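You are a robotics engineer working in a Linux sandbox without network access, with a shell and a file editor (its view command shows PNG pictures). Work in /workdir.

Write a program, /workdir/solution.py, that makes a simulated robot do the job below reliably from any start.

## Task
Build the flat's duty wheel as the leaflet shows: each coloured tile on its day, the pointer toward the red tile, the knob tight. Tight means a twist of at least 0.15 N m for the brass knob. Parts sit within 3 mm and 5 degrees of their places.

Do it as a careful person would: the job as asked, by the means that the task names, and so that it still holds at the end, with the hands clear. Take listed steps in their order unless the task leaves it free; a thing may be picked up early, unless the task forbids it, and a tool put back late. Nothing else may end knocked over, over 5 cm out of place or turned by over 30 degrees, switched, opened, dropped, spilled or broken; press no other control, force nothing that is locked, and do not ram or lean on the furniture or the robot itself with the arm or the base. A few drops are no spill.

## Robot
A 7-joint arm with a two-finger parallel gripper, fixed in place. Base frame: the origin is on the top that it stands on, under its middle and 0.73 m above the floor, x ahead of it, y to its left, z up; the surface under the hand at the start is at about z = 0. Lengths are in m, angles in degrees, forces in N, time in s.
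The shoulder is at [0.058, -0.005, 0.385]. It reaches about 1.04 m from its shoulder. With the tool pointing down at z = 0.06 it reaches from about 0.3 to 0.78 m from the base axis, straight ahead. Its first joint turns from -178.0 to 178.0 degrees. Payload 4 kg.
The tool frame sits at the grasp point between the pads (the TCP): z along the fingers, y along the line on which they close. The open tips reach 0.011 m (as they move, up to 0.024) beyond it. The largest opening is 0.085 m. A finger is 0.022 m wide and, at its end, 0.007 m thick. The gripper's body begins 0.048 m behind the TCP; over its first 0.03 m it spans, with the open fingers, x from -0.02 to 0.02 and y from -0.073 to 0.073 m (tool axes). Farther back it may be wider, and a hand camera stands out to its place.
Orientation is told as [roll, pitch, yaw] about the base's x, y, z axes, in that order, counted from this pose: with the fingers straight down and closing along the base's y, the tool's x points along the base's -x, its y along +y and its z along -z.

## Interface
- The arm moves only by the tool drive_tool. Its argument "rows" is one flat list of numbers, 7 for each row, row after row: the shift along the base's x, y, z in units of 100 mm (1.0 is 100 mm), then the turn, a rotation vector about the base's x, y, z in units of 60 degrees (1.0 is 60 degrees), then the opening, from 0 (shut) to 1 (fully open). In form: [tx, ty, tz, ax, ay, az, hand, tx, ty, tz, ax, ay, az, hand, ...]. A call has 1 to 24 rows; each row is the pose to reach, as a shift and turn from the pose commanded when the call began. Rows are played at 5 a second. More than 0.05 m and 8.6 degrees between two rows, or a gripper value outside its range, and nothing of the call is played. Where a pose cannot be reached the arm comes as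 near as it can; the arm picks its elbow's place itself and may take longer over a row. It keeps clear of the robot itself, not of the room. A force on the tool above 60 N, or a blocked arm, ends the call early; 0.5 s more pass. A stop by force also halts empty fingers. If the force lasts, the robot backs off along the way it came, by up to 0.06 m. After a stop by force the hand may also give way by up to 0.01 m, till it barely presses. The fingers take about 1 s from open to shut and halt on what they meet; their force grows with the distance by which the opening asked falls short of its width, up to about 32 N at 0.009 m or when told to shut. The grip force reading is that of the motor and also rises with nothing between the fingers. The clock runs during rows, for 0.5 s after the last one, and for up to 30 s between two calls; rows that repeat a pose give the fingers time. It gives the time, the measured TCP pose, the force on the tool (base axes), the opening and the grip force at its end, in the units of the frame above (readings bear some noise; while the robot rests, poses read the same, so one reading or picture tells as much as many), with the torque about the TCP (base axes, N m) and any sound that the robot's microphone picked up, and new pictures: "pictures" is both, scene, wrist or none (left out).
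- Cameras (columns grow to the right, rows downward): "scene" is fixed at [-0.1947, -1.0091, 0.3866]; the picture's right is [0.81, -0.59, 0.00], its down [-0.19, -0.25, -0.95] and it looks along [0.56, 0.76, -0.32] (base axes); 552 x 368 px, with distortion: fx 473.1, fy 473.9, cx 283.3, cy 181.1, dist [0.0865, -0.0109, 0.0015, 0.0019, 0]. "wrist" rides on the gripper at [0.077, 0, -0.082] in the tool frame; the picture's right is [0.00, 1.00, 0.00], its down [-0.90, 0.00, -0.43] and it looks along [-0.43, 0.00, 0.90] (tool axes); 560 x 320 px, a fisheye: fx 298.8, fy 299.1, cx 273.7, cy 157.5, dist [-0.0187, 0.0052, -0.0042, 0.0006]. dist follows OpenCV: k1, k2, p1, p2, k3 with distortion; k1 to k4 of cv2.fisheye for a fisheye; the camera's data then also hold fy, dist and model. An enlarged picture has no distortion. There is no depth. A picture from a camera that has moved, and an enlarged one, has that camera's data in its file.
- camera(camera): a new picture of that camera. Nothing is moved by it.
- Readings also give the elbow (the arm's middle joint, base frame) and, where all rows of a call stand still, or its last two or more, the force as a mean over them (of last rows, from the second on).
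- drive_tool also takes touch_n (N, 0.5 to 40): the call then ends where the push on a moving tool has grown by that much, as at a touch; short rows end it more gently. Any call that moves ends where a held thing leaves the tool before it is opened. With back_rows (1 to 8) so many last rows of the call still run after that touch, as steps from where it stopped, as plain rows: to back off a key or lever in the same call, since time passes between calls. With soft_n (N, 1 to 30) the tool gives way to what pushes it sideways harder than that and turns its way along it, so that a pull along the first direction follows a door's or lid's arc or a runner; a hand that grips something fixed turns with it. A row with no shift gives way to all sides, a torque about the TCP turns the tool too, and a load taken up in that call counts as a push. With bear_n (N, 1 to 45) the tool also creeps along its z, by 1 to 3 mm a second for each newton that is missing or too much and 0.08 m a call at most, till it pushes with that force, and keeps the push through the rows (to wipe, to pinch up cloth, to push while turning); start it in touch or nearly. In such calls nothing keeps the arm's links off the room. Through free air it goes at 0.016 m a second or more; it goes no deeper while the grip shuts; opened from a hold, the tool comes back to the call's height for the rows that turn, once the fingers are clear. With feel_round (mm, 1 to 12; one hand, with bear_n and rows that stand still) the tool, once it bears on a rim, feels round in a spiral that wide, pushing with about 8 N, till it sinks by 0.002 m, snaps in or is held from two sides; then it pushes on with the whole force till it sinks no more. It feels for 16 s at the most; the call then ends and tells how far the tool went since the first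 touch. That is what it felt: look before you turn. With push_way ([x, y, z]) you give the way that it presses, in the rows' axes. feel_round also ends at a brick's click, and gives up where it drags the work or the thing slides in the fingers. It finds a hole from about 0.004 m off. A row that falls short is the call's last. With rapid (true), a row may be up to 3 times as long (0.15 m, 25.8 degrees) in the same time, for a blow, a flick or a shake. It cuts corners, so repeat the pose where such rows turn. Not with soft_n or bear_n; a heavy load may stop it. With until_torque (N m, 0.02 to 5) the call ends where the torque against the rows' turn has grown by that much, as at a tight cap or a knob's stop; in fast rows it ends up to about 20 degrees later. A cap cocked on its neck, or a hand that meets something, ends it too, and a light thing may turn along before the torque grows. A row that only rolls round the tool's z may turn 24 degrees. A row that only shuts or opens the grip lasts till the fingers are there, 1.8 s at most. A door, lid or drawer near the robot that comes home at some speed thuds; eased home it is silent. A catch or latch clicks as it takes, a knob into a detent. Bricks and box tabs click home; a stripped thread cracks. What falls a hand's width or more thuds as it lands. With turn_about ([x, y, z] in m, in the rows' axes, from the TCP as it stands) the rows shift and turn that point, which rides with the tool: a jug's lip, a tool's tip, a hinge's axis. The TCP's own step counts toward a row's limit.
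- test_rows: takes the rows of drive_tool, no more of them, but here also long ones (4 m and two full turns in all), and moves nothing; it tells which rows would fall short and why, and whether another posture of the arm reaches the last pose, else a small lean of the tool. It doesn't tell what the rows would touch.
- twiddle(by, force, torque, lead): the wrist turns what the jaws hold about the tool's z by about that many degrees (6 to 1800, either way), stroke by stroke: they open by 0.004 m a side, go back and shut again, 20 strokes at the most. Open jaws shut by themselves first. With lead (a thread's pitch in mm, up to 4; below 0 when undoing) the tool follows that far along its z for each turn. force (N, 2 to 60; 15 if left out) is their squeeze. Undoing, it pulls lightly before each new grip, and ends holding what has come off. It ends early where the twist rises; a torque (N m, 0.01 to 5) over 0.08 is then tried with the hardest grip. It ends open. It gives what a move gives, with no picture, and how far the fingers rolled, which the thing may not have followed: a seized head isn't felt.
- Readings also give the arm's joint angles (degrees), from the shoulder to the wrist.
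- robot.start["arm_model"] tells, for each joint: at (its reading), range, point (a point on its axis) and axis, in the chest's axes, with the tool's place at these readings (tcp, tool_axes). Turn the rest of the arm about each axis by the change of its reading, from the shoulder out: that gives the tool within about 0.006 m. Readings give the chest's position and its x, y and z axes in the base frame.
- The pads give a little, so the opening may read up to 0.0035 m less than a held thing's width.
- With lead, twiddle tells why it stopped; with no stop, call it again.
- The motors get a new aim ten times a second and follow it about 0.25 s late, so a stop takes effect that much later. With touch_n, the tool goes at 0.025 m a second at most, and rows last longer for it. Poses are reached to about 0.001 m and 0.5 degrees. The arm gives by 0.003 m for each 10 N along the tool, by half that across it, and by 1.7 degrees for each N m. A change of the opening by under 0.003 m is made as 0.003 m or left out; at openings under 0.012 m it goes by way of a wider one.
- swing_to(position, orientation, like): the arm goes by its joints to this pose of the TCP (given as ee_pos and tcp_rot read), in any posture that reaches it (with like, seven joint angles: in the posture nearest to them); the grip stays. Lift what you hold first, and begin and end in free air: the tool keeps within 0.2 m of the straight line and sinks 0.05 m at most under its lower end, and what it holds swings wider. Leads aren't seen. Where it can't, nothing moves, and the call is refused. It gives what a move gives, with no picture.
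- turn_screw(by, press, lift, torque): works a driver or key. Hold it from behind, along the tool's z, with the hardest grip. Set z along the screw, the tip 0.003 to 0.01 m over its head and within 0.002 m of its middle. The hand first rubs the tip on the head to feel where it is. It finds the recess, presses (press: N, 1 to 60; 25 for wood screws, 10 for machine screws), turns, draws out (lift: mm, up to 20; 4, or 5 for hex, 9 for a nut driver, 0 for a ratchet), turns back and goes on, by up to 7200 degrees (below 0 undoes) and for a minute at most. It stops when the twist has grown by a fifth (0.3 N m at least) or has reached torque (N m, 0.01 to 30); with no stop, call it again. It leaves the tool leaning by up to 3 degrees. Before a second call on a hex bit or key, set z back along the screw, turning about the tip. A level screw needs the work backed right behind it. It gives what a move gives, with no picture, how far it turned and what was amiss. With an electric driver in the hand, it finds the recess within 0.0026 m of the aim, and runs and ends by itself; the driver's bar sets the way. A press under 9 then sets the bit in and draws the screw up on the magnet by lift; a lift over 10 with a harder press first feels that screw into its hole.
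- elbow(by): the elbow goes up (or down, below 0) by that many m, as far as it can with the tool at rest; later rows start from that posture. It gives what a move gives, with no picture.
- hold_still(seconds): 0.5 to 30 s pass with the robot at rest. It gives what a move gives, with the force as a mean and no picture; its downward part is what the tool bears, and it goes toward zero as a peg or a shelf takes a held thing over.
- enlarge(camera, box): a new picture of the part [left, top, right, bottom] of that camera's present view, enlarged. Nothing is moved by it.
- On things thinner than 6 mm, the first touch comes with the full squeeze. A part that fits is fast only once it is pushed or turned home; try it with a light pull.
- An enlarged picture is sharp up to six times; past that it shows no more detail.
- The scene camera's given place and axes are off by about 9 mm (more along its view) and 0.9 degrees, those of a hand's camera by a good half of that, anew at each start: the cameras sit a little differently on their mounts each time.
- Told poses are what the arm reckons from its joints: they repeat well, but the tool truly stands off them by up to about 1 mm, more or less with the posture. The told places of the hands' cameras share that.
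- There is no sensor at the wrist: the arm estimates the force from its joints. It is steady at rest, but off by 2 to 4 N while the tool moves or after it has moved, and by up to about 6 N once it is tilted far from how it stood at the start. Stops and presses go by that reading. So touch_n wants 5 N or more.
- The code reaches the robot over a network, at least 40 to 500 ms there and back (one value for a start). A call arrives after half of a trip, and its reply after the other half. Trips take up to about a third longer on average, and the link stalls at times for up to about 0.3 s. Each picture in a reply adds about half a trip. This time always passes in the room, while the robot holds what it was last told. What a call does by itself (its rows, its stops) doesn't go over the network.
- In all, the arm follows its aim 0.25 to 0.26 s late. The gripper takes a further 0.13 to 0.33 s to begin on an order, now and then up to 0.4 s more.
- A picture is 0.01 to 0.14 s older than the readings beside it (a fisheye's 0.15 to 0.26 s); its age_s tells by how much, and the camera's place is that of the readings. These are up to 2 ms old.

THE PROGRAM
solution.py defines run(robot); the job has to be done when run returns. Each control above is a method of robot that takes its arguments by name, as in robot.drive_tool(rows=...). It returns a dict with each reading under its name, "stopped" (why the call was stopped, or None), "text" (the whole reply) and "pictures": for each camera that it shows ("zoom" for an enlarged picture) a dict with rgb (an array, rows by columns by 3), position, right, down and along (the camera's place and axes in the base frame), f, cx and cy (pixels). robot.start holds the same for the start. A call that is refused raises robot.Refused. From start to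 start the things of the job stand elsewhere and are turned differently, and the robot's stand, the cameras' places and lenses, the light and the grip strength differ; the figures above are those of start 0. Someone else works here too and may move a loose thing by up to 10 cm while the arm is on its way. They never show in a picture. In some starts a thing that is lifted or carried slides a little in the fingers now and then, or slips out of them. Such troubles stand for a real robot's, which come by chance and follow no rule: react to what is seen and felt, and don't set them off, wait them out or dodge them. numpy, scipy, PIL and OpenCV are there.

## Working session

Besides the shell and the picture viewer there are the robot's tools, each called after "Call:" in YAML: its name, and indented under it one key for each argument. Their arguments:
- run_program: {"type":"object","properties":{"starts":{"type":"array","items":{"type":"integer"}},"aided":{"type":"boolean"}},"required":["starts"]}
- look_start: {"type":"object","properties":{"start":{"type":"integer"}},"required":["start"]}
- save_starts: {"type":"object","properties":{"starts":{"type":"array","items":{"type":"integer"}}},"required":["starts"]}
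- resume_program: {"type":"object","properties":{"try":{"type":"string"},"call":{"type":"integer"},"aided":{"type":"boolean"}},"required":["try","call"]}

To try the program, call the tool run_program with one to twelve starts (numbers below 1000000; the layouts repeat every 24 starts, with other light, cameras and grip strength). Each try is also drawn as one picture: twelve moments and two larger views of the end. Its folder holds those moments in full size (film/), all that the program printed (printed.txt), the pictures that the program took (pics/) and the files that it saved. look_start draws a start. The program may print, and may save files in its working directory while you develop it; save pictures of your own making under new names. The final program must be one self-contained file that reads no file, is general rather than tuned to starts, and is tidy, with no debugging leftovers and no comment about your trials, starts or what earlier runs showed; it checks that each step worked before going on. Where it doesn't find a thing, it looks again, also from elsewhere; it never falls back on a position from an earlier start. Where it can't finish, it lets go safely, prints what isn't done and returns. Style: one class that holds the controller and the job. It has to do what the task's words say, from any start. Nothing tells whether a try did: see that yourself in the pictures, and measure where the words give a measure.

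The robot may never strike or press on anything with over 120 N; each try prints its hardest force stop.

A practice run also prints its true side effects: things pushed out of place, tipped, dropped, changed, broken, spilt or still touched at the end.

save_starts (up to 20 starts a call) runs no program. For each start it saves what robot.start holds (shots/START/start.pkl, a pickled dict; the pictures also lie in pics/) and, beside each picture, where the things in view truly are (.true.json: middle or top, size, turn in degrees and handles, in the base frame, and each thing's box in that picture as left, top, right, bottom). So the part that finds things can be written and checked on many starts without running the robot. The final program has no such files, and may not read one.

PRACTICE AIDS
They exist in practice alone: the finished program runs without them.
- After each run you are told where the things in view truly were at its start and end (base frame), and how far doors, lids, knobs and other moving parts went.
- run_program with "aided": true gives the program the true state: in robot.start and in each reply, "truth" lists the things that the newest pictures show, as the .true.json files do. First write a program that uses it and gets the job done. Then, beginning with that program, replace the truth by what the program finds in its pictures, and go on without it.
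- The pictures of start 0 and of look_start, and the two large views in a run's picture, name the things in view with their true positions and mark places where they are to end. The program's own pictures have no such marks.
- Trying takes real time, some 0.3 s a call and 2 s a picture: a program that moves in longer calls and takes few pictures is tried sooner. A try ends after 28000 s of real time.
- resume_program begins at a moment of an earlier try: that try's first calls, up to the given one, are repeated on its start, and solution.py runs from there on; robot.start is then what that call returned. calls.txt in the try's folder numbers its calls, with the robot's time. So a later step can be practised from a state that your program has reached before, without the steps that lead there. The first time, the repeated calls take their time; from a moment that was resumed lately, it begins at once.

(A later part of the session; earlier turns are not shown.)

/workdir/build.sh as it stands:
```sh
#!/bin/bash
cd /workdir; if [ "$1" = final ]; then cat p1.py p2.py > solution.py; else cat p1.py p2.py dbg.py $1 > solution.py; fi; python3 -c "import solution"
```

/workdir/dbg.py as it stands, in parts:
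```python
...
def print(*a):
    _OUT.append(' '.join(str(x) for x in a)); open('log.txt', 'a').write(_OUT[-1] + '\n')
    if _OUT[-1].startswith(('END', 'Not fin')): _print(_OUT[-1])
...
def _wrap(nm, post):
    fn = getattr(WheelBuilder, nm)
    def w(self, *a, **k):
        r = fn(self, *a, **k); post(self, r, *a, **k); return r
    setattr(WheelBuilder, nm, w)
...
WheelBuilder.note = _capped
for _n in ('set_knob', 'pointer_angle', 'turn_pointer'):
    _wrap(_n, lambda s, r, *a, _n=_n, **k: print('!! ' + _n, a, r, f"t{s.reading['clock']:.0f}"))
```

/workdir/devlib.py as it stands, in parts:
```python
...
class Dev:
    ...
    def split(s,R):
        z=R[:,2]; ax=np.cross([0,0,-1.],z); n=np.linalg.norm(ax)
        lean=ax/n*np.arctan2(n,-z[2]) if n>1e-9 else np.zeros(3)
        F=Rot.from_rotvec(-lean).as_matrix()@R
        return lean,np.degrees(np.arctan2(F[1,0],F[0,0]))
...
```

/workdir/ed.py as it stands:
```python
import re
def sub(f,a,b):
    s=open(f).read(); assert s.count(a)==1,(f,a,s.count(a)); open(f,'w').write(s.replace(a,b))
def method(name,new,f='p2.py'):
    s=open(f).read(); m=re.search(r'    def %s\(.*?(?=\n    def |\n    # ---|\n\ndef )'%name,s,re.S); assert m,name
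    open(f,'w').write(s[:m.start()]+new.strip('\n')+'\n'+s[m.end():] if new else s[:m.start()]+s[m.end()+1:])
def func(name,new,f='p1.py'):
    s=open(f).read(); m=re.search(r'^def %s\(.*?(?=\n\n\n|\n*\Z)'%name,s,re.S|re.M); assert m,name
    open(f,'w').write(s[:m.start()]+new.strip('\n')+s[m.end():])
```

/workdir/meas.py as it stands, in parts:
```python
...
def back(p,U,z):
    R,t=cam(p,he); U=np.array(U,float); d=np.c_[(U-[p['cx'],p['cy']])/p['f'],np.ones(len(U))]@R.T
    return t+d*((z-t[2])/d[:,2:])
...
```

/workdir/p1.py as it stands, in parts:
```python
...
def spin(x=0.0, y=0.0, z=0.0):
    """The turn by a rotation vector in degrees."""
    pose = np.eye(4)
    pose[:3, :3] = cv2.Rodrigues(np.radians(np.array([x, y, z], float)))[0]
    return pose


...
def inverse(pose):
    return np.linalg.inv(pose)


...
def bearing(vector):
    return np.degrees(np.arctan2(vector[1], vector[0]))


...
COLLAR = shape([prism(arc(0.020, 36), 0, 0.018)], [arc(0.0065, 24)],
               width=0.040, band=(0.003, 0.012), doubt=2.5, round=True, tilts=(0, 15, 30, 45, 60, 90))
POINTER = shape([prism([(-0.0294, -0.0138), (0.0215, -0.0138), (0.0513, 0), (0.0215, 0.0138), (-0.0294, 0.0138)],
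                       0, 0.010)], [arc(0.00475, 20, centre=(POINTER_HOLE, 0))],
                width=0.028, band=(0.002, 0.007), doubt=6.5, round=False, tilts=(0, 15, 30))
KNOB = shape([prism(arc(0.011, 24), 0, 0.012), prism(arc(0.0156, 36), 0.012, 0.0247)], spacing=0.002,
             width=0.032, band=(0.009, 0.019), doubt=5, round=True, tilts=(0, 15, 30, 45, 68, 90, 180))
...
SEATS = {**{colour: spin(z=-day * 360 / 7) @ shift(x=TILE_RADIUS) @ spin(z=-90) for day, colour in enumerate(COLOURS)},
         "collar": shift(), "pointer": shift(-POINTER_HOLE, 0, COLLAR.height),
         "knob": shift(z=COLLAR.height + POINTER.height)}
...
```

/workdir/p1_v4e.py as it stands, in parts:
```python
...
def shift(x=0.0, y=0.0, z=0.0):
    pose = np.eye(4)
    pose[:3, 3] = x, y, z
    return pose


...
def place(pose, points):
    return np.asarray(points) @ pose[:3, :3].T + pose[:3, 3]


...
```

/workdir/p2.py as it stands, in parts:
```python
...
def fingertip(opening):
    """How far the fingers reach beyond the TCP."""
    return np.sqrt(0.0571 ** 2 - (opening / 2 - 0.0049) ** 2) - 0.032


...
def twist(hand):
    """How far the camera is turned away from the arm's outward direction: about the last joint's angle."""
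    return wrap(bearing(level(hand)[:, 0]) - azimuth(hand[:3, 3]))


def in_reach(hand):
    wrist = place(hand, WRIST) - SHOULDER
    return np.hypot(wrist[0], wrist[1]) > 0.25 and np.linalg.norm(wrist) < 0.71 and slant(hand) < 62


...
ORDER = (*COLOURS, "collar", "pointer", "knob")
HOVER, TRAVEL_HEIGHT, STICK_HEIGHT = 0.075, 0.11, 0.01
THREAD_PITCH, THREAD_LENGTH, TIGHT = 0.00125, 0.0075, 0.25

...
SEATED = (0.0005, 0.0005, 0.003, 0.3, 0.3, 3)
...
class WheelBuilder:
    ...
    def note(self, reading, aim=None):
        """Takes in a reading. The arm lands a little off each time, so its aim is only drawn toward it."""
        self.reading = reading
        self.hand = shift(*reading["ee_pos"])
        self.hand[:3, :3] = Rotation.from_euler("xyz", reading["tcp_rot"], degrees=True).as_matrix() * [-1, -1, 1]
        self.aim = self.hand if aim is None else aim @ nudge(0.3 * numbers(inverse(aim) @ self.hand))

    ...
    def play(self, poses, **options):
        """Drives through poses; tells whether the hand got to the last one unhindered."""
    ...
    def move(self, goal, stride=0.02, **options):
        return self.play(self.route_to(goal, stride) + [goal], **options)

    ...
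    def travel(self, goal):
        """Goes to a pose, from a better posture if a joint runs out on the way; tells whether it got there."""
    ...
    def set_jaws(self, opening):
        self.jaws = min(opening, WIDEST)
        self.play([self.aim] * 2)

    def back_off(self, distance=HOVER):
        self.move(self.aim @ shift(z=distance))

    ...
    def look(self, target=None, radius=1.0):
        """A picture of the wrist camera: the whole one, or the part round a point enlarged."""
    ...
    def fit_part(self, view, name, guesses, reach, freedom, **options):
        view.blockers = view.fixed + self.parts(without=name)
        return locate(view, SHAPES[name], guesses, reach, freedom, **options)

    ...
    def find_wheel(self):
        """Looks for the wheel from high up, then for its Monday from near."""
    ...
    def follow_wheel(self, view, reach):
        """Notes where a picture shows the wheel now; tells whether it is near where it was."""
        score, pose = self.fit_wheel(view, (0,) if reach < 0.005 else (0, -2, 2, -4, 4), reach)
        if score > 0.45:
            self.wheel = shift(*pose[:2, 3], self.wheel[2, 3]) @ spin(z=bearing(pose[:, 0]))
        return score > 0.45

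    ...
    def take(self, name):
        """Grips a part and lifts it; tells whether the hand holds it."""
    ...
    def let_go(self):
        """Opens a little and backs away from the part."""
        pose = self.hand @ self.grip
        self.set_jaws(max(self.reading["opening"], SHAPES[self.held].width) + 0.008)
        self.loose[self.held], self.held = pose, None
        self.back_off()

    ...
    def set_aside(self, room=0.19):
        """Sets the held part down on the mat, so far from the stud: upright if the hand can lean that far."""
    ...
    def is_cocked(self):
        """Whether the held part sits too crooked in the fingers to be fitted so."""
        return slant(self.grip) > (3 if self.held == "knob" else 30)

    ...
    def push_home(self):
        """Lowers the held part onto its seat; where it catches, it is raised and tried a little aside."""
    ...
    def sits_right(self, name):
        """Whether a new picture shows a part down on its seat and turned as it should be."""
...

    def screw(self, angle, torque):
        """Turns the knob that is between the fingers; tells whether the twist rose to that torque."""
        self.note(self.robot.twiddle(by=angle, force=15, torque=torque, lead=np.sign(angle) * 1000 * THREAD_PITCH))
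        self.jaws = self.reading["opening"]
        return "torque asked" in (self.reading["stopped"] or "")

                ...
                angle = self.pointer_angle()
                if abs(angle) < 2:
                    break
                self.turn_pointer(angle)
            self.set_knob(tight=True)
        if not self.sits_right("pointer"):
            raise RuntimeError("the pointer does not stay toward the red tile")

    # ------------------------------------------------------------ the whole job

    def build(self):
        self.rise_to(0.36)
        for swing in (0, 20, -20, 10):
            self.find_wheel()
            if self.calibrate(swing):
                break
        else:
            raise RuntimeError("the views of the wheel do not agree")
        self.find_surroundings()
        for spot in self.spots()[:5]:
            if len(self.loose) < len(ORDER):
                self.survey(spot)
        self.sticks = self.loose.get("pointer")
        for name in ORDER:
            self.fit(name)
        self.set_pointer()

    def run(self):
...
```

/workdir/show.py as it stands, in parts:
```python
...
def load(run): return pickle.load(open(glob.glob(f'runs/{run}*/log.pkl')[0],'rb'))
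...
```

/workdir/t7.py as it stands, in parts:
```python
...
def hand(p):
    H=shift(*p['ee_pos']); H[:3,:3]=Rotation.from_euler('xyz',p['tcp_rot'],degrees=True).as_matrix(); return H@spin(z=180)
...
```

```bash
cd /workdir; ./build.sh final; python3 - <<'E'
import pickle,glob
from solution import *
for d in sorted(glob.glob('runs/017_*')+glob.glob('runs/02[23]_*')):
    L=pickle.load(open(d+'/log.pkl','rb'))
    es=[e for e in L if len(e['seated'])==10]
    if not es: continue
    e=es[0]; out=[]
    for dz in (0,-0.0075):
        v=SimpleNamespace(rgb=e['rgb'].astype(np.float32),**{k:x for k,x in e['view'].items() if k!='tensor'})
        b=WheelBuilder.__new__(WheelBuilder); b.wheel=e['wheel']; b.seated=list(ORDER); b.loose={}; b.held=None
        b.follow_wheel(v,0.008); thing=KNOB
        seat=shift(z=dz)@b.wheel@SEATS['knob']
        score,pose=b.fit_part(v,'knob',[seat],0.004,SEATED)
        sight=place(seat,thing.middle)-v.pose[:3,3]; off=place(pose,thing.middle)-place(seat,thing.middle)
        out.append(f"{score:.2f} across {1e3*np.linalg.norm(np.cross(off,sight))/np.linalg.norm(sight):.1f} off {1e3*np.linalg.norm(off):.1f}")
    print(d[5:],' | '.join(out))
E
```

```text
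017_start25 0.73 across 0.7 off 2.2 | 0.66 across 2.6 off 4.8
017_start26 0.79 across 0.4 off 4.2 | 0.61 across 2.4 off 2.5
017_start27 0.77 across 0.8 off 2.3 | 0.60 across 2.0 off 2.1
017_start29 0.66 across 0.9 off 0.9 | 0.62 across 2.4 off 3.8
017_start30 0.74 across 0.3 off 5.0 | 0.57 across 3.2 off 3.2
017_start31 0.69 across 0.4 off 5.1 | 0.57 across 3.6 off 4.5
017_start32 0.81 across 0.3 off 4.4 | 0.63 across 3.7 off 4.4
017_start34 0.71 across 0.2 off 2.5 | 0.70 across 3.5 off 3.8
017_start36 0.78 across 0.3 off 4.0 | 0.52 across 3.6 off 4.3
017_start37 0.74 across 0.4 off 1.4 | 0.52 across 3.3 off 3.4
017_start39 0.68 across 0.6 off 1.9 | 0.62 across 2.3 off 2.4
022_start48 0.82 across 0.3 off 2.9 | 0.65 across 2.7 off 6.0
022_start62 0.63 across 0.6 off 3.0 | 0.54 across 2.6 off 3.0
022_start67 0.84 across 0.2 off 3.5 | 0.59 across 3.5 off 4.5
022_start70 0.83 across 0.5 off 3.3 | 0.61 across 2.8 off 6.1
022_start71 0.57 across 0.9 off 0.9 | 0.58 across 3.5 off 4.0
023_start48 0.81 across 0.1 off 2.9 | 0.66 across 2.8 off 5.9
023_start69 0.80 across 0.2 off 2.8 | 0.68 across 2.7 off 8.1
023_start73 0.84 across 0.1 off 2.6 | 0.63 across 3.4 off 3.9
023_start77 0.67 across 0.8 off 1.2 | 0.60 across 2.4 off 2.7
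023_start81 0.72 across 0.2 off 4.8 | 0.64 across 3.3 off 4.3
023_start85 0.75 across 0.3 off 3.7 | 0.60 across 3.7 off 4.0
```

```bash
cd /workdir && python3 - <<'E'
from ed import *
s=open('p2.py').read()
a=s.index('    def screw(self, angle, torque):'); b=s.index('    # ------------------------------------------------------------ the whole job')
s=s[:a]+'''    def confirm(self, name):
        """Whether a part is seen to sit right, from here or else from farther up."""
        if self.sits_right(name):
            return True
        self.find_wheel()
        return self.sits_right(name)

    def run_down(self):
        """Twiddles the knob down to just before it bears on the pointer; tells whether it turned that far."""
        left = 360 * THREAD_LENGTH / THREAD_PITCH - SLACK
        for _ in range(6):
            self.note(self.robot.twiddle(by=min(left, 720), force=15, torque=TIGHT, lead=1000 * THREAD_PITCH))
            self.jaws = self.reading["opening"]
            left -= self.reading["fingers rolled"]
            if left < 6:
                break
        return left < 360

    def fit(self, name):
        """Puts one part on the wheel."""
        self.missed = []
        for _ in range(12):
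            if not self.take(name):
                continue
            if not self.is_cocked() and self.push_home():
                jammed = name == "knob" and not self.run_down()
                self.let_go()
                if jammed:
                    raise RuntimeError("the knob jammed before it was down")
                if self.confirm(name):
                    del self.loose[name]
                    self.seated.append(name)
                    return
            elif self.held and self.is_cocked():
                self.set_aside()
            elif self.held:
                self.set_aside(room=0.27)  # the wheel may not be where it was
                self.find_wheel()
        raise RuntimeError(f"the {name} would not go on")

    # ------------------------------------------------------------ clamping the pointer

    def grip_on_hub(self, thing, seats):
        """Grips a part that is on the stud, at the handiest of some poses on the wheel."""
        holds = [seat @ shift(z=thing.band[0] + fingertip(thing.width)) for seat in seats]
        for _ in range(3):
            hold = min(holds, key=lambda hold: abs(twist(self.wheel @ hold)) + 1000 * (not in_reach(self.wheel @ hold)))
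            self.jaws = thing.width + 0.016
            if self.travel(self.wheel @ hold @ shift(z=HOVER)) and self.follow_wheel(self.look(self.wheel[:3, 3]), 0.02):
                if self.move(self.wheel @ hold @ shift(z=0.03), 0.012) and self.move(self.wheel @ hold, 0.005, touch_n=8):
                    self.set_jaws(thing.width - 0.012)
                    if abs(self.reading["opening"] - thing.width) < 0.004:
                        return
                self.leave_hub(thing)
            self.find_wheel()
        raise RuntimeError("the fingers get no grip at the hub, so the pointer is not clamped")

    def leave_hub(self, thing):
        self.set_jaws(thing.width + 0.016)
        self.back_off()

    def grip_knob(self):
        self.grip_on_hub(KNOB, [SEATS["knob"] @ spin(z=yaw) for yaw in range(0, 360, 10)])

    def turn_knob(self, angle):
        """Turns the gripped knob and gives the twist; it presses the loose wheel down, which would else turn along."""
        turns = np.linspace(0, angle, int(abs(angle) / 5) + 2)[1:]
        self.play([self.aim @ spin(z=-turn) for turn in [*turns, angle]], bear_n=7)
        return self.reading["torque"][2]

    def tighten(self):
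        """Turns the slack knob in small steps till the twist has risen; single readings of it are too rough."""
        twists = []
        for _ in range(8):
            self.grip_knob()
            lowest, tight = self.hand[2, 3] - 0.004, False
            for _ in range(40):
                twists.append(self.turn_knob(2))
                tight = len(twists) > 10 and np.mean(twists[-3:]) - np.median(twists[:9]) > TIGHT
                if tight or self.hand[2, 3] < lowest:
                    break
            self.leave_hub(KNOB)
            if tight:
                return
        raise RuntimeError("the knob does not get tight")

    def pointer_angle(self):
        """How far a new picture shows the pointer to be turned from the red tile."""
        for _ in range(3):
            view = self.look(place(self.wheel, [0, 0, COLLAR.height]))
            if self.follow_wheel(view, 0.008):
                fits = [self.fit_part(view, "pointer", [self.wheel @ spin(z=yaw) @ SEATS["pointer"]], 0.004, SEATED)
                        for yaw in range(0, 360, 4)]
                score, pose = max(fits, key=lambda fit: fit[0])
                if score > 0.5:
                    return bearing((inverse(self.wheel) @ pose)[:, 0])
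            self.find_wheel()
        raise RuntimeError("the pointer is not seen on the hub")

    def set_pointer(self):
        """The pointer may have turned while the knob went on; gripped in front of the knob, it is turned back."""
        for _ in range(4):
            angle = self.pointer_angle()
            if abs(angle) < 2:
                return
            front = spin(z=angle) @ shift(0.026, 0, COLLAR.height)
            self.grip_on_hub(POINTER, [front, front @ spin(z=180)])
            turns = [*np.linspace(0, -angle, int(abs(angle) / 3) + 2), -angle]
            self.play([self.wheel @ spin(z=turn) @ inverse(self.wheel) @ self.aim for turn in turns], touch_n=12)
            self.leave_hub(POINTER)

    def clamp_pointer(self):
        """Tightens the knob with the pointer toward the red tile."""
        for attempt in range(3):
            if attempt:
                self.grip_knob()
                self.turn_knob(-2 * SLACK)
                self.leave_hub(KNOB)
            self.set_pointer()
            self.tighten()
            if abs(self.pointer_angle()) < 3.5:
                return
        raise RuntimeError("the pointer does not stay toward the red tile")

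'''+s[b:]
s=s.replace('            self.fit(name)\n        self.set_pointer()\n','            self.fit(name)\n        self.clamp_pointer()\n')
open('p2.py','w').write(s)
sub('p2.py','THREAD_PITCH, THREAD_LENGTH, TIGHT = 0.00125, 0.0075, 0.25','THREAD_PITCH, THREAD_LENGTH, SLACK, TIGHT = 0.00125, 0.0075, 30, 0.3')
d=open('dbg.py').read()
d=d[:d.index("for _n in ('set_knob'")]+'''_wrap('pointer_angle', lambda s, r: print('!! pointer_angle' if abs(r) > 2 else 'pointer_angle', round(r, 1), f"t{s.reading['clock']:.0f}"))
_TW = []
def _tk(s, r, a):
    _TW.append(r); print(f"  turn_knob {a} T{r:.2f} F{s.reading['contact_force'][2]} z{s.hand[2,3]*1e3:.1f} y{bearing(s.hand[:,0]):.1f} o{s.reading['opening']} g{s.reading['grasp_force']}")
_wrap('turn_knob', _tk)
def _truth(s, *a):
    T = s.robot.camera(camera="scene").get('truth') or []
    print('TRUTH', [(t['name'][-4:], t['yaw']) for t in T if any(k in t['name'] for k in ('pointer', 'knob', 'base'))], f"t{s.reading['clock']:.0f}")
_wrap('run_down', _truth); _wrap('leave_hub', _truth)
'''
open('dbg.py','w').write(d)
E
awk 'length>120{print FILENAME":"FNR": "length}' p1.py p2.py
cat > ramp.py <<'E'
import sys,glob,re
for run in sys.argv[1:]:
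  for d in sorted(glob.glob(f'runs/{run}_*'),key=lambda d:int(d.split('start')[1])):
    out=[];cur=[]
    for l in open(d+'/log.txt'):
        if l.startswith('  turn_knob'): cur.append(l.split())
        elif l.startswith('TRUTH'):
            if cur: out.append(f"<n{len(cur)} T "+' '.join(c[2][1:].replace('0.','.') for c in cur[-9:])+f" F{min(float(c[3][1:]) for c in cur):.0f}..{max(float(c[3][1:]) for c in cur):.0f} {cur[0][4]}>{cur[-1][4]} {cur[0][6]}>{cur[-1][6]} {cur[0][7]}>"); cur=[]
            out.append(re.sub(r"[\[\]',()]|\.0",'',l[6:].strip()))
        elif 'pointer_angle' in l: out.append('p'+l.split()[-2])
        elif l.startswith(('END','Not')): out.append(l.strip())
    print(d[5:],' | '.join(out))
E
./build.sh
```

```text
p2.py:685: 121
p2.py:686: 122
```

Call:
run_program:
  starts: [108,85,106,105,101,73]
  aided: true

```text
start 108: the program ran to its end; ended at 540 s after 216 calls; force stops 0; side effects: none; picture: runs/040_start108/film.png
truly, at the start (base frame, m): red duty tile middle [0.437, -0.476, 0.016], turned 167.0 degrees; blue duty tile middle [0.375, 0.107, 0.016], turned -89.0 degrees; white duty tile middle [0.333, -0.652, 0.016], turned 66.0 degrees; green duty tile middle [0.391, -0.096, 0.016], turned 84.0 degrees; orange duty tile middle [0.452, 0.087, 0.016], turned -96.0 degrees; purple duty tile middle [0.285, -0.475, 0.016], turned -99.0 degrees; yellow duty tile middle [0.285, -0.075, 0.016], turned -87.0 degrees; wooden collar middle [0.185, -0.075, 0.017], turned -90.0 degrees; black pointer middle [0.195, -0.592, 0.023], turned -180.0 degrees; brass knob middle [0.185, 0.035, 0.021], turned -90.0 degrees; duty wheel leaflet middle [0.635, -0.218, 0.133], turned -96.0 degrees; duty wheel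 base middle [0.309, -0.275, 0.037], turned -90.0 degrees; grey craft mat middle [0.295, -0.275, 0.009], turned -90.0 degrees
truly, at the end (base frame, m): red duty tile middle [0.365, -0.276, 0.034], turned -90.0 degrees; blue duty tile middle [0.339, -0.33, 0.034], turned -142.0 degrees; white duty tile middle [0.28, -0.344, 0.034], turned 167.0 degrees; green duty tile middle [0.232, -0.306, 0.034], turned 116.0 degrees; orange duty tile middle [0.232, -0.245, 0.034], turned 64.0 degrees; purple duty tile middle [0.28, -0.207, 0.034], turned 13.0 degrees; yellow duty tile middle [0.339, -0.221, 0.034], turned -39.0 degrees; wooden collar middle [0.295, -0.276, 0.035], turned -111.0 degrees; black pointer middle [0.312, -0.276, 0.049], turned -91.0 degrees; brass knob middle [0.295, -0.276, 0.067], turned -150.0 degrees; duty wheel base middle [0.309, -0.276, 0.037], turned -90.0 degrees; grey craft mat middle [0.295, -0.275, 0.009], turned -90.0 degrees; duty wheel leaflet middle [0.635, -0.218, 0.133], turned -96.0 degrees
END t 539.7 seated 10

start 85: the program ran to its end; ended at 664 s after 310 calls; force stops 0; side effects: none; picture: runs/040_start85/film.png
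truly, at the start (base frame, m): red duty tile middle [0.418, -0.523, 0.016], turned 141.0 degrees; blue duty tile middle [0.285, 0.005, 0.016], turned -102.0 degrees; white duty tile middle [0.452, -0.622, 0.016], turned -25.0 degrees; green duty tile middle [0.431, -0.138, 0.016], turned 17.0 degrees; orange duty tile middle [0.472, 0.041, 0.013], turned 147.0 degrees; purple duty tile middle [0.285, -0.525, 0.016], turned -99.0 degrees; yellow duty tile middle [0.289, -0.148, 0.016], turned 100.0 degrees; wooden collar middle [0.185, -0.125, 0.017], turned -90.0 degrees; black pointer middle [0.195, -0.642, 0.023], turned -180.0 degrees; brass knob middle [0.185, -0.015, 0.021], turned -90.0 degrees; duty wheel base middle [0.309, -0.325, 0.037], turned -90.0 degrees; grey craft mat middle [0.295, -0.325, 0.009], turned -90.0 degrees
truly, at the end (base frame, m): red duty tile middle [0.366, -0.324, 0.034], turned -89.0 degrees; blue duty tile middle [0.341, -0.379, 0.034], turned -141.0 degrees; white duty tile middle [0.282, -0.394, 0.034], turned 168.0 degrees; green duty tile middle [0.234, -0.356, 0.034], turned 116.0 degrees; orange duty tile middle [0.234, -0.296, 0.034], turned 65.0 degrees; purple duty tile middle [0.281, -0.258, 0.034], turned 14.0 degrees; yellow duty tile middle [0.34, -0.27, 0.034], turned -38.0 degrees; wooden collar middle [0.297, -0.325, 0.035], turned -93.0 degrees; black pointer middle [0.313, -0.325, 0.049], turned -90.0 degrees; brass knob middle [0.297, -0.325, 0.067], turned -76.0 degrees; duty wheel base middle [0.31, -0.325, 0.037], turned -89.0 degrees; grey craft mat middle [0.295, -0.325, 0.009], turned -90.0 degrees; duty wheel leaflet middle [0.634, -0.342, 0.133], turned -85.0 degrees
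END t 663.8 seated 10

start 106: the program ran to its end; ended at 582 s after 221 calls; force stops 0; side effects: none; picture: runs/040_start106/film.png
truly, at the start (base frame, m): red duty tile middle [0.366, -0.535, 0.016], turned 90.0 degrees; blue duty tile middle [0.307, 0.044, 0.016], turned 161.0 degrees; white duty tile middle [0.142, -0.685, 0.016], turned -88.0 degrees; green duty tile middle [0.424, -0.129, 0.016], turned -3.0 degrees; orange duty tile middle [0.407, 0.074, 0.016], turned -91.0 degrees; purple duty tile middle [0.285, -0.525, 0.016], turned -99.0 degrees; yellow duty tile middle [0.285, -0.125, 0.016], turned -87.0 degrees; wooden collar middle [0.185, -0.125, 0.017], turned -90.0 degrees; black pointer middle [0.195, -0.642, 0.023], turned -180.0 degrees; brass knob middle [0.185, -0.015, 0.021], turned -90.0 degrees; duty wheel leaflet middle [0.617, -0.391, 0.133], turned -82.0 degrees; duty wheel base middle [0.309, -0.325, 0.037], turned -90.0 degrees; grey craft mat middle [0.295, -0.325, 0.009], turned -90.0 degrees
truly, at the end (base frame, m): red duty tile middle [0.365, -0.325, 0.034], turned -90.0 degrees; blue duty tile middle [0.339, -0.38, 0.034], turned -141.0 degrees; white duty tile middle [0.28, -0.394, 0.034], turned 167.0 degrees; green duty tile middle [0.233, -0.356, 0.034], turned 115.0 degrees; orange duty tile middle [0.233, -0.295, 0.034], turned 64.0 degrees; purple duty tile middle [0.28, -0.257, 0.034], turned 13.0 degrees; yellow duty tile middle [0.339, -0.271, 0.034], turned -39.0 degrees; wooden collar middle [0.296, -0.326, 0.035], turned -95.0 degrees; black pointer middle [0.312, -0.326, 0.049], turned -90.0 degrees; brass knob middle [0.295, -0.325, 0.067], turned -122.0 degrees;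 duty wheel base middle [0.309, -0.325, 0.037], turned -90.0 degrees; grey craft mat middle [0.295, -0.325, 0.009], turned -90.0 degrees; duty wheel leaflet middle [0.617, -0.391, 0.133], turned -82.0 degrees
END t 581.6 seated 10

start 105: the program ran to its end; ended at 795 s after 299 calls; force stops 0; side effects: none; picture: runs/040_start105/film.png
truly, at the start (base frame, m): red duty tile middle [0.681, -0.077, 0.016], turned -79.0 degrees; blue duty tile middle [0.243, 0.195, 0.016], turned 148.0 degrees; white duty tile middle [0.653, -0.254, 0.016], turned 151.0 degrees; green duty tile middle [0.426, 0.206, 0.016], turned -134.0 degrees; orange duty tile middle [0.291, 0.322, 0.016], turned 37.0 degrees; purple duty tile middle [0.573, -0.17, 0.016], turned -54.0 degrees; yellow duty tile middle [0.327, 0.137, 0.016], turned -149.0 degrees; wooden collar middle [0.368, -0.181, 0.017], turned 3.0 degrees; black pointer middle [0.592, -0.316, 0.023], turned -135.0 degrees; brass knob middle [0.141, 0.12, 0.021], turned -45.0 degrees; duty wheel base middle [0.448, -0.012, 0.037], turned -45.0 degrees; grey craft mat middle [0.438, -0.021, 0.009], turned -45.0 degrees
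truly, at the end (base frame, m): red duty tile middle [0.487, 0.026, 0.034], turned -45.0 degrees; blue duty tile middle [0.506, -0.031, 0.034], turned -96.0 degrees; white duty tile middle [0.474, -0.083, 0.034], turned -148.0 degrees; green duty tile middle [0.414, -0.089, 0.034], turned 161.0 degrees; orange duty tile middle [0.371, -0.046, 0.034], turned 110.0 degrees; purple duty tile middle [0.378, 0.014, 0.034], turned 58.0 degrees; yellow duty tile middle [0.43, 0.046, 0.034], turned 6.0 degrees; wooden collar middle [0.438, -0.023, 0.035], turned 28.0 degrees; black pointer middle [0.449, -0.012, 0.049], turned -46.0 degrees; brass knob middle [0.437, -0.023, 0.067], turned -56.0 degrees; duty wheel base middle [0.447, -0.014, 0.037], turned -45.0 degrees; grey craft mat middle [0.438, -0.021, 0.009], turned -45.0 degrees; duty wheel leaflet middle [0.682, 0.225, 0.133], turned -39.0 degrees
END t 794.6 seated 10

start 101: the program ran to its end; ended at 584 s after 248 calls; force stops 0; side effects: none; picture: runs/040_start101/film.png
truly, at the start (base frame, m): red duty tile middle [0.38, -0.525, 0.016], turned -82.0 degrees; blue duty tile middle [0.295, 0.091, 0.016], turned 119.0 degrees; white duty tile middle [0.281, -0.654, 0.016], turned 138.0 degrees; green duty tile middle [0.38, -0.125, 0.016], turned -76.0 degrees; orange duty tile middle [0.476, 0.015, 0.013], turned -48.0 degrees; purple duty tile middle [0.285, -0.525, 0.016], turned -99.0 degrees; yellow duty tile middle [0.285, -0.125, 0.016], turned -87.0 degrees; wooden collar middle [0.185, -0.125, 0.017], turned -90.0 degrees; black pointer middle [0.195, -0.642, 0.023], turned -180.0 degrees; brass knob middle [0.185, -0.015, 0.021], turned -90.0 degrees; duty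 wheel base middle [0.309, -0.325, 0.037], turned -90.0 degrees; grey craft mat middle [0.295, -0.325, 0.009], turned -90.0 degrees
truly, at the end (base frame, m): red duty tile middle [0.367, -0.327, 0.034], turned -90.0 degrees; blue duty tile middle [0.341, -0.381, 0.034], turned -142.0 degrees; white duty tile middle [0.282, -0.394, 0.034], turned 167.0 degrees; green duty tile middle [0.235, -0.356, 0.034], turned 115.0 degrees; orange duty tile middle [0.235, -0.296, 0.034], turned 65.0 degrees; purple duty tile middle [0.283, -0.259, 0.034], turned 13.0 degrees; yellow duty tile middle [0.341, -0.272, 0.034], turned -38.0 degrees; wooden collar middle [0.298, -0.327, 0.035], turned -96.0 degrees; black pointer middle [0.314, -0.326, 0.049], turned -90.0 degrees; brass knob middle [0.298, -0.326, 0.067], turned -135.0 degrees; duty wheel base middle [0.311, -0.326, 0.037], turned -90.0 degrees; grey craft mat middle [0.295, -0.325, 0.009], turned -90.0 degrees; duty wheel leaflet middle [0.628, -0.316, 0.133], turned -76.0 degrees
END t 583.6 seated 10

start 73: the program ran to its end; ended at 549 s after 227 calls; force stops 0; side effects: none; picture: runs/040_start73/film.png
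truly, at the start (base frame, m): red duty tile middle [0.43, -0.535, 0.016], turned 144.0 degrees; blue duty tile middle [0.294, -0.027, 0.016], turned 17.0 degrees; white duty tile middle [0.325, -0.658, 0.016], turned 41.0 degrees; green duty tile middle [0.402, -0.127, 0.016], turned 180.0 degrees; orange duty tile middle [0.407, 0.028, 0.016], turned -87.0 degrees; purple duty tile middle [0.285, -0.525, 0.016], turned -99.0 degrees; yellow duty tile middle [0.285, -0.125, 0.016], turned -87.0 degrees; wooden collar middle [0.185, -0.125, 0.017], turned -90.0 degrees; black pointer middle [0.195, -0.642, 0.023], turned -180.0 degrees; brass knob middle [0.185, -0.015, 0.021], turned -90.0 degrees
truly, at the end (base frame, m): red duty tile middle [0.365, -0.325, 0.034], turned -90.0 degrees; blue duty tile middle [0.339, -0.379, 0.034], turned -141.0 degrees; white duty tile middle [0.28, -0.392, 0.034], turned 167.0 degrees; green duty tile middle [0.233, -0.354, 0.034], turned 115.0 degrees; orange duty tile middle [0.233, -0.294, 0.034], turned 64.0 degrees; purple duty tile middle [0.28, -0.257, 0.034], turned 13.0 degrees; yellow duty tile middle [0.339, -0.27, 0.034], turned -39.0 degrees; wooden collar middle [0.295, -0.325, 0.035], turned -95.0 degrees; black pointer middle [0.313, -0.324, 0.049], turned -90.0 degrees; brass knob middle [0.296, -0.324, 0.067], turned -136.0 degrees; duty wheel base middle [0.309, -0.324, 0.037], turned -90.0 degrees; grey craft mat middle [0.295, -0.325, 0.009], turned -90.0 degrees; duty wheel leaflet middle [0.637, -0.411, 0.133], turned -85.0 degrees
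END t 548.8 seated 10
```

```bash
cd /workdir; r=$(ls runs | tail -1 | cut -c1-3); python3 summ.py $r; python3 ramp.py $r
```

```text
== 040_start73 ['END t 548.8 seated 10'] pointer:2
    150:line_up |142:SLIP
== 040_start85 ['END t 663.8 seated 10'] pointer:3
    598:pointer_angle 12.4|700:pointer_angle 12.5|309:SLIP
== 040_start101 ['END t 583.6 seated 10'] collar:5
    129:hunt green|130:take green
== 040_start105 ['END t 794.6 seated 10'] collar:3 pointer:18
    96:hunt white|97:take white|232:take yellow|224:SLIP|399:SLIP
== 040_start106 ['END t 581.6 seated 10'] 
== 040_start108 ['END t 539.7 seated 10'] collar:3 pointer:2
040_start73 nter -90 knob -96 base -90 t502 | p-0.2 | <n22 T -.06 .05 -.16 -.12 .13 .07 .22 .28 .35 F4..10 z87.9>z87.5 o0.0309>o0.0312 g31.5> | nter -90 knob -136 base -90 t546 | p-0.6 | END t 548.8 seated 10
040_start85 nter -90 knob -35 base -90 t531 | p0.2 | <n21 T .34 .28 .26 .11 .32 .37 .41 .41 .50 F5..9 z87.7>z86.7 o0.0308>o0.0312 g25.9> | nter -76 knob -75 base -89 t574 | p12.4 | <n1 T .03 F8..8 z86.8>z86.8 o0.0316>o0.0316 g25.7> | nter -76 knob -16 base -89 t592 | p12.5 | nter -89 knob -16 base -89 t606 | p0.0 | <n37 T .39 .34 .17 .14 .15 .27 .39 .42 .53 F4..9 z87.6>z86.1 o0.032>o0.0312 g25.9> | nter -90 knob -76 base -89 t660 | p-0.5 | END t 663.8 seated 10
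040_start101 nter -90 knob -95 base -90 t541 | p0.2 | <n21 T .05 .08 .19 .15 .19 .28 .27 .38 .59 F5..10 z87.7>z87.3 o0.0308>o0.0308 g42.7> | nter -90 knob -135 base -90 t581 | p-0.8 | END t 583.6 seated 10
040_start105 nter -45 knob -14 base -45 t736 | p-0.3 | <n21 T .30 .08 .38 .48 .45 .25 .46 .69 .64 F5..8 z87.9>z87.2 o0.0317>o0.0317 g28.2> | nter -46 knob -56 base -45 t790 | p-0.9 | END t 794.6 seated 10
040_start106 nter -90 knob -82 base -90 t530 | p0.3 | <n21 T .11 -.12 .06 .01 .35 .23 .34 .44 .43 F5..9 z86.9>z86.0 o0.032>o0.032 g41.8> | nter -90 knob -122 base -90 t578 | p-0.3 | END t 581.6 seated 10
040_start108 nter -90 knob -112 base -90 t496 | p-0.6 | <n20 T -.05 .06 .19 .11 .25 .25 .26 .44 .34 F5..10 z87.5>z87.0 o0.032>o0.032 g37.5> | nter -91 knob -150 base -90 t536 | p-0.9 | END t 539.7 seated 10
```

```bash
cd /workdir && ls && cat build.sh && wc -l p1.py p2.py && awk 'length>120{print FILENAME": "FNR": "length}' p1.py p2.py
```

```text
__pycache__
build.sh
cal0.pkl
cal0.py
cal1.py
dbg.py
devlib.py
drop.py
e1.py
e2.py
ed.py
ex1.py
ex2.py
lay.py
lg.sh
m1.png
m2.png
m_scene.png
m_wrist.png
meas.py
mont.py
mounts.pkl
off.py
p1.py
p1_v1.py
p1_v2.py
p1_v3.py
p1_v3b.py
p1_v4a.py
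p1_v4c.py
p1_v4d.py
p1_v4e.py
p1_v5.py
p2.py
p2_v1.py
p2_v2.py
p2_v3.py
p2_v3b.py
p2_v4a.py
p2_v4c.py
p2_v4d.py
p2_v4e.py
p2_v5.py
pics
ramp.py
res85.py
res85b.py
res85c.py
runs
shots
show.py
solution.py
solution_v5.py
start0
summ.py
t1.py
t10.py
t11.py
t12.py
t13.py
t14.py
t15.py
t16.py
t17.py
t18.py
t19.py
t2.py
t20.py
t21.py
t22.py
t3.py
t4.py
t5.py
t6.py
t7.py
t8.py
t9.py
tab.py
topple.py
#!/bin/bash
cd /workdir; if [ "$1" = final ]; then cat p1.py p2.py > solution.py; else cat p1.py p2.py dbg.py $1 > solution.py; fi; python3 -c "import solution"
  492 p1.py
  792 p2.py
 1284 total
p2.py: 685: 121
p2.py: 686: 122
```

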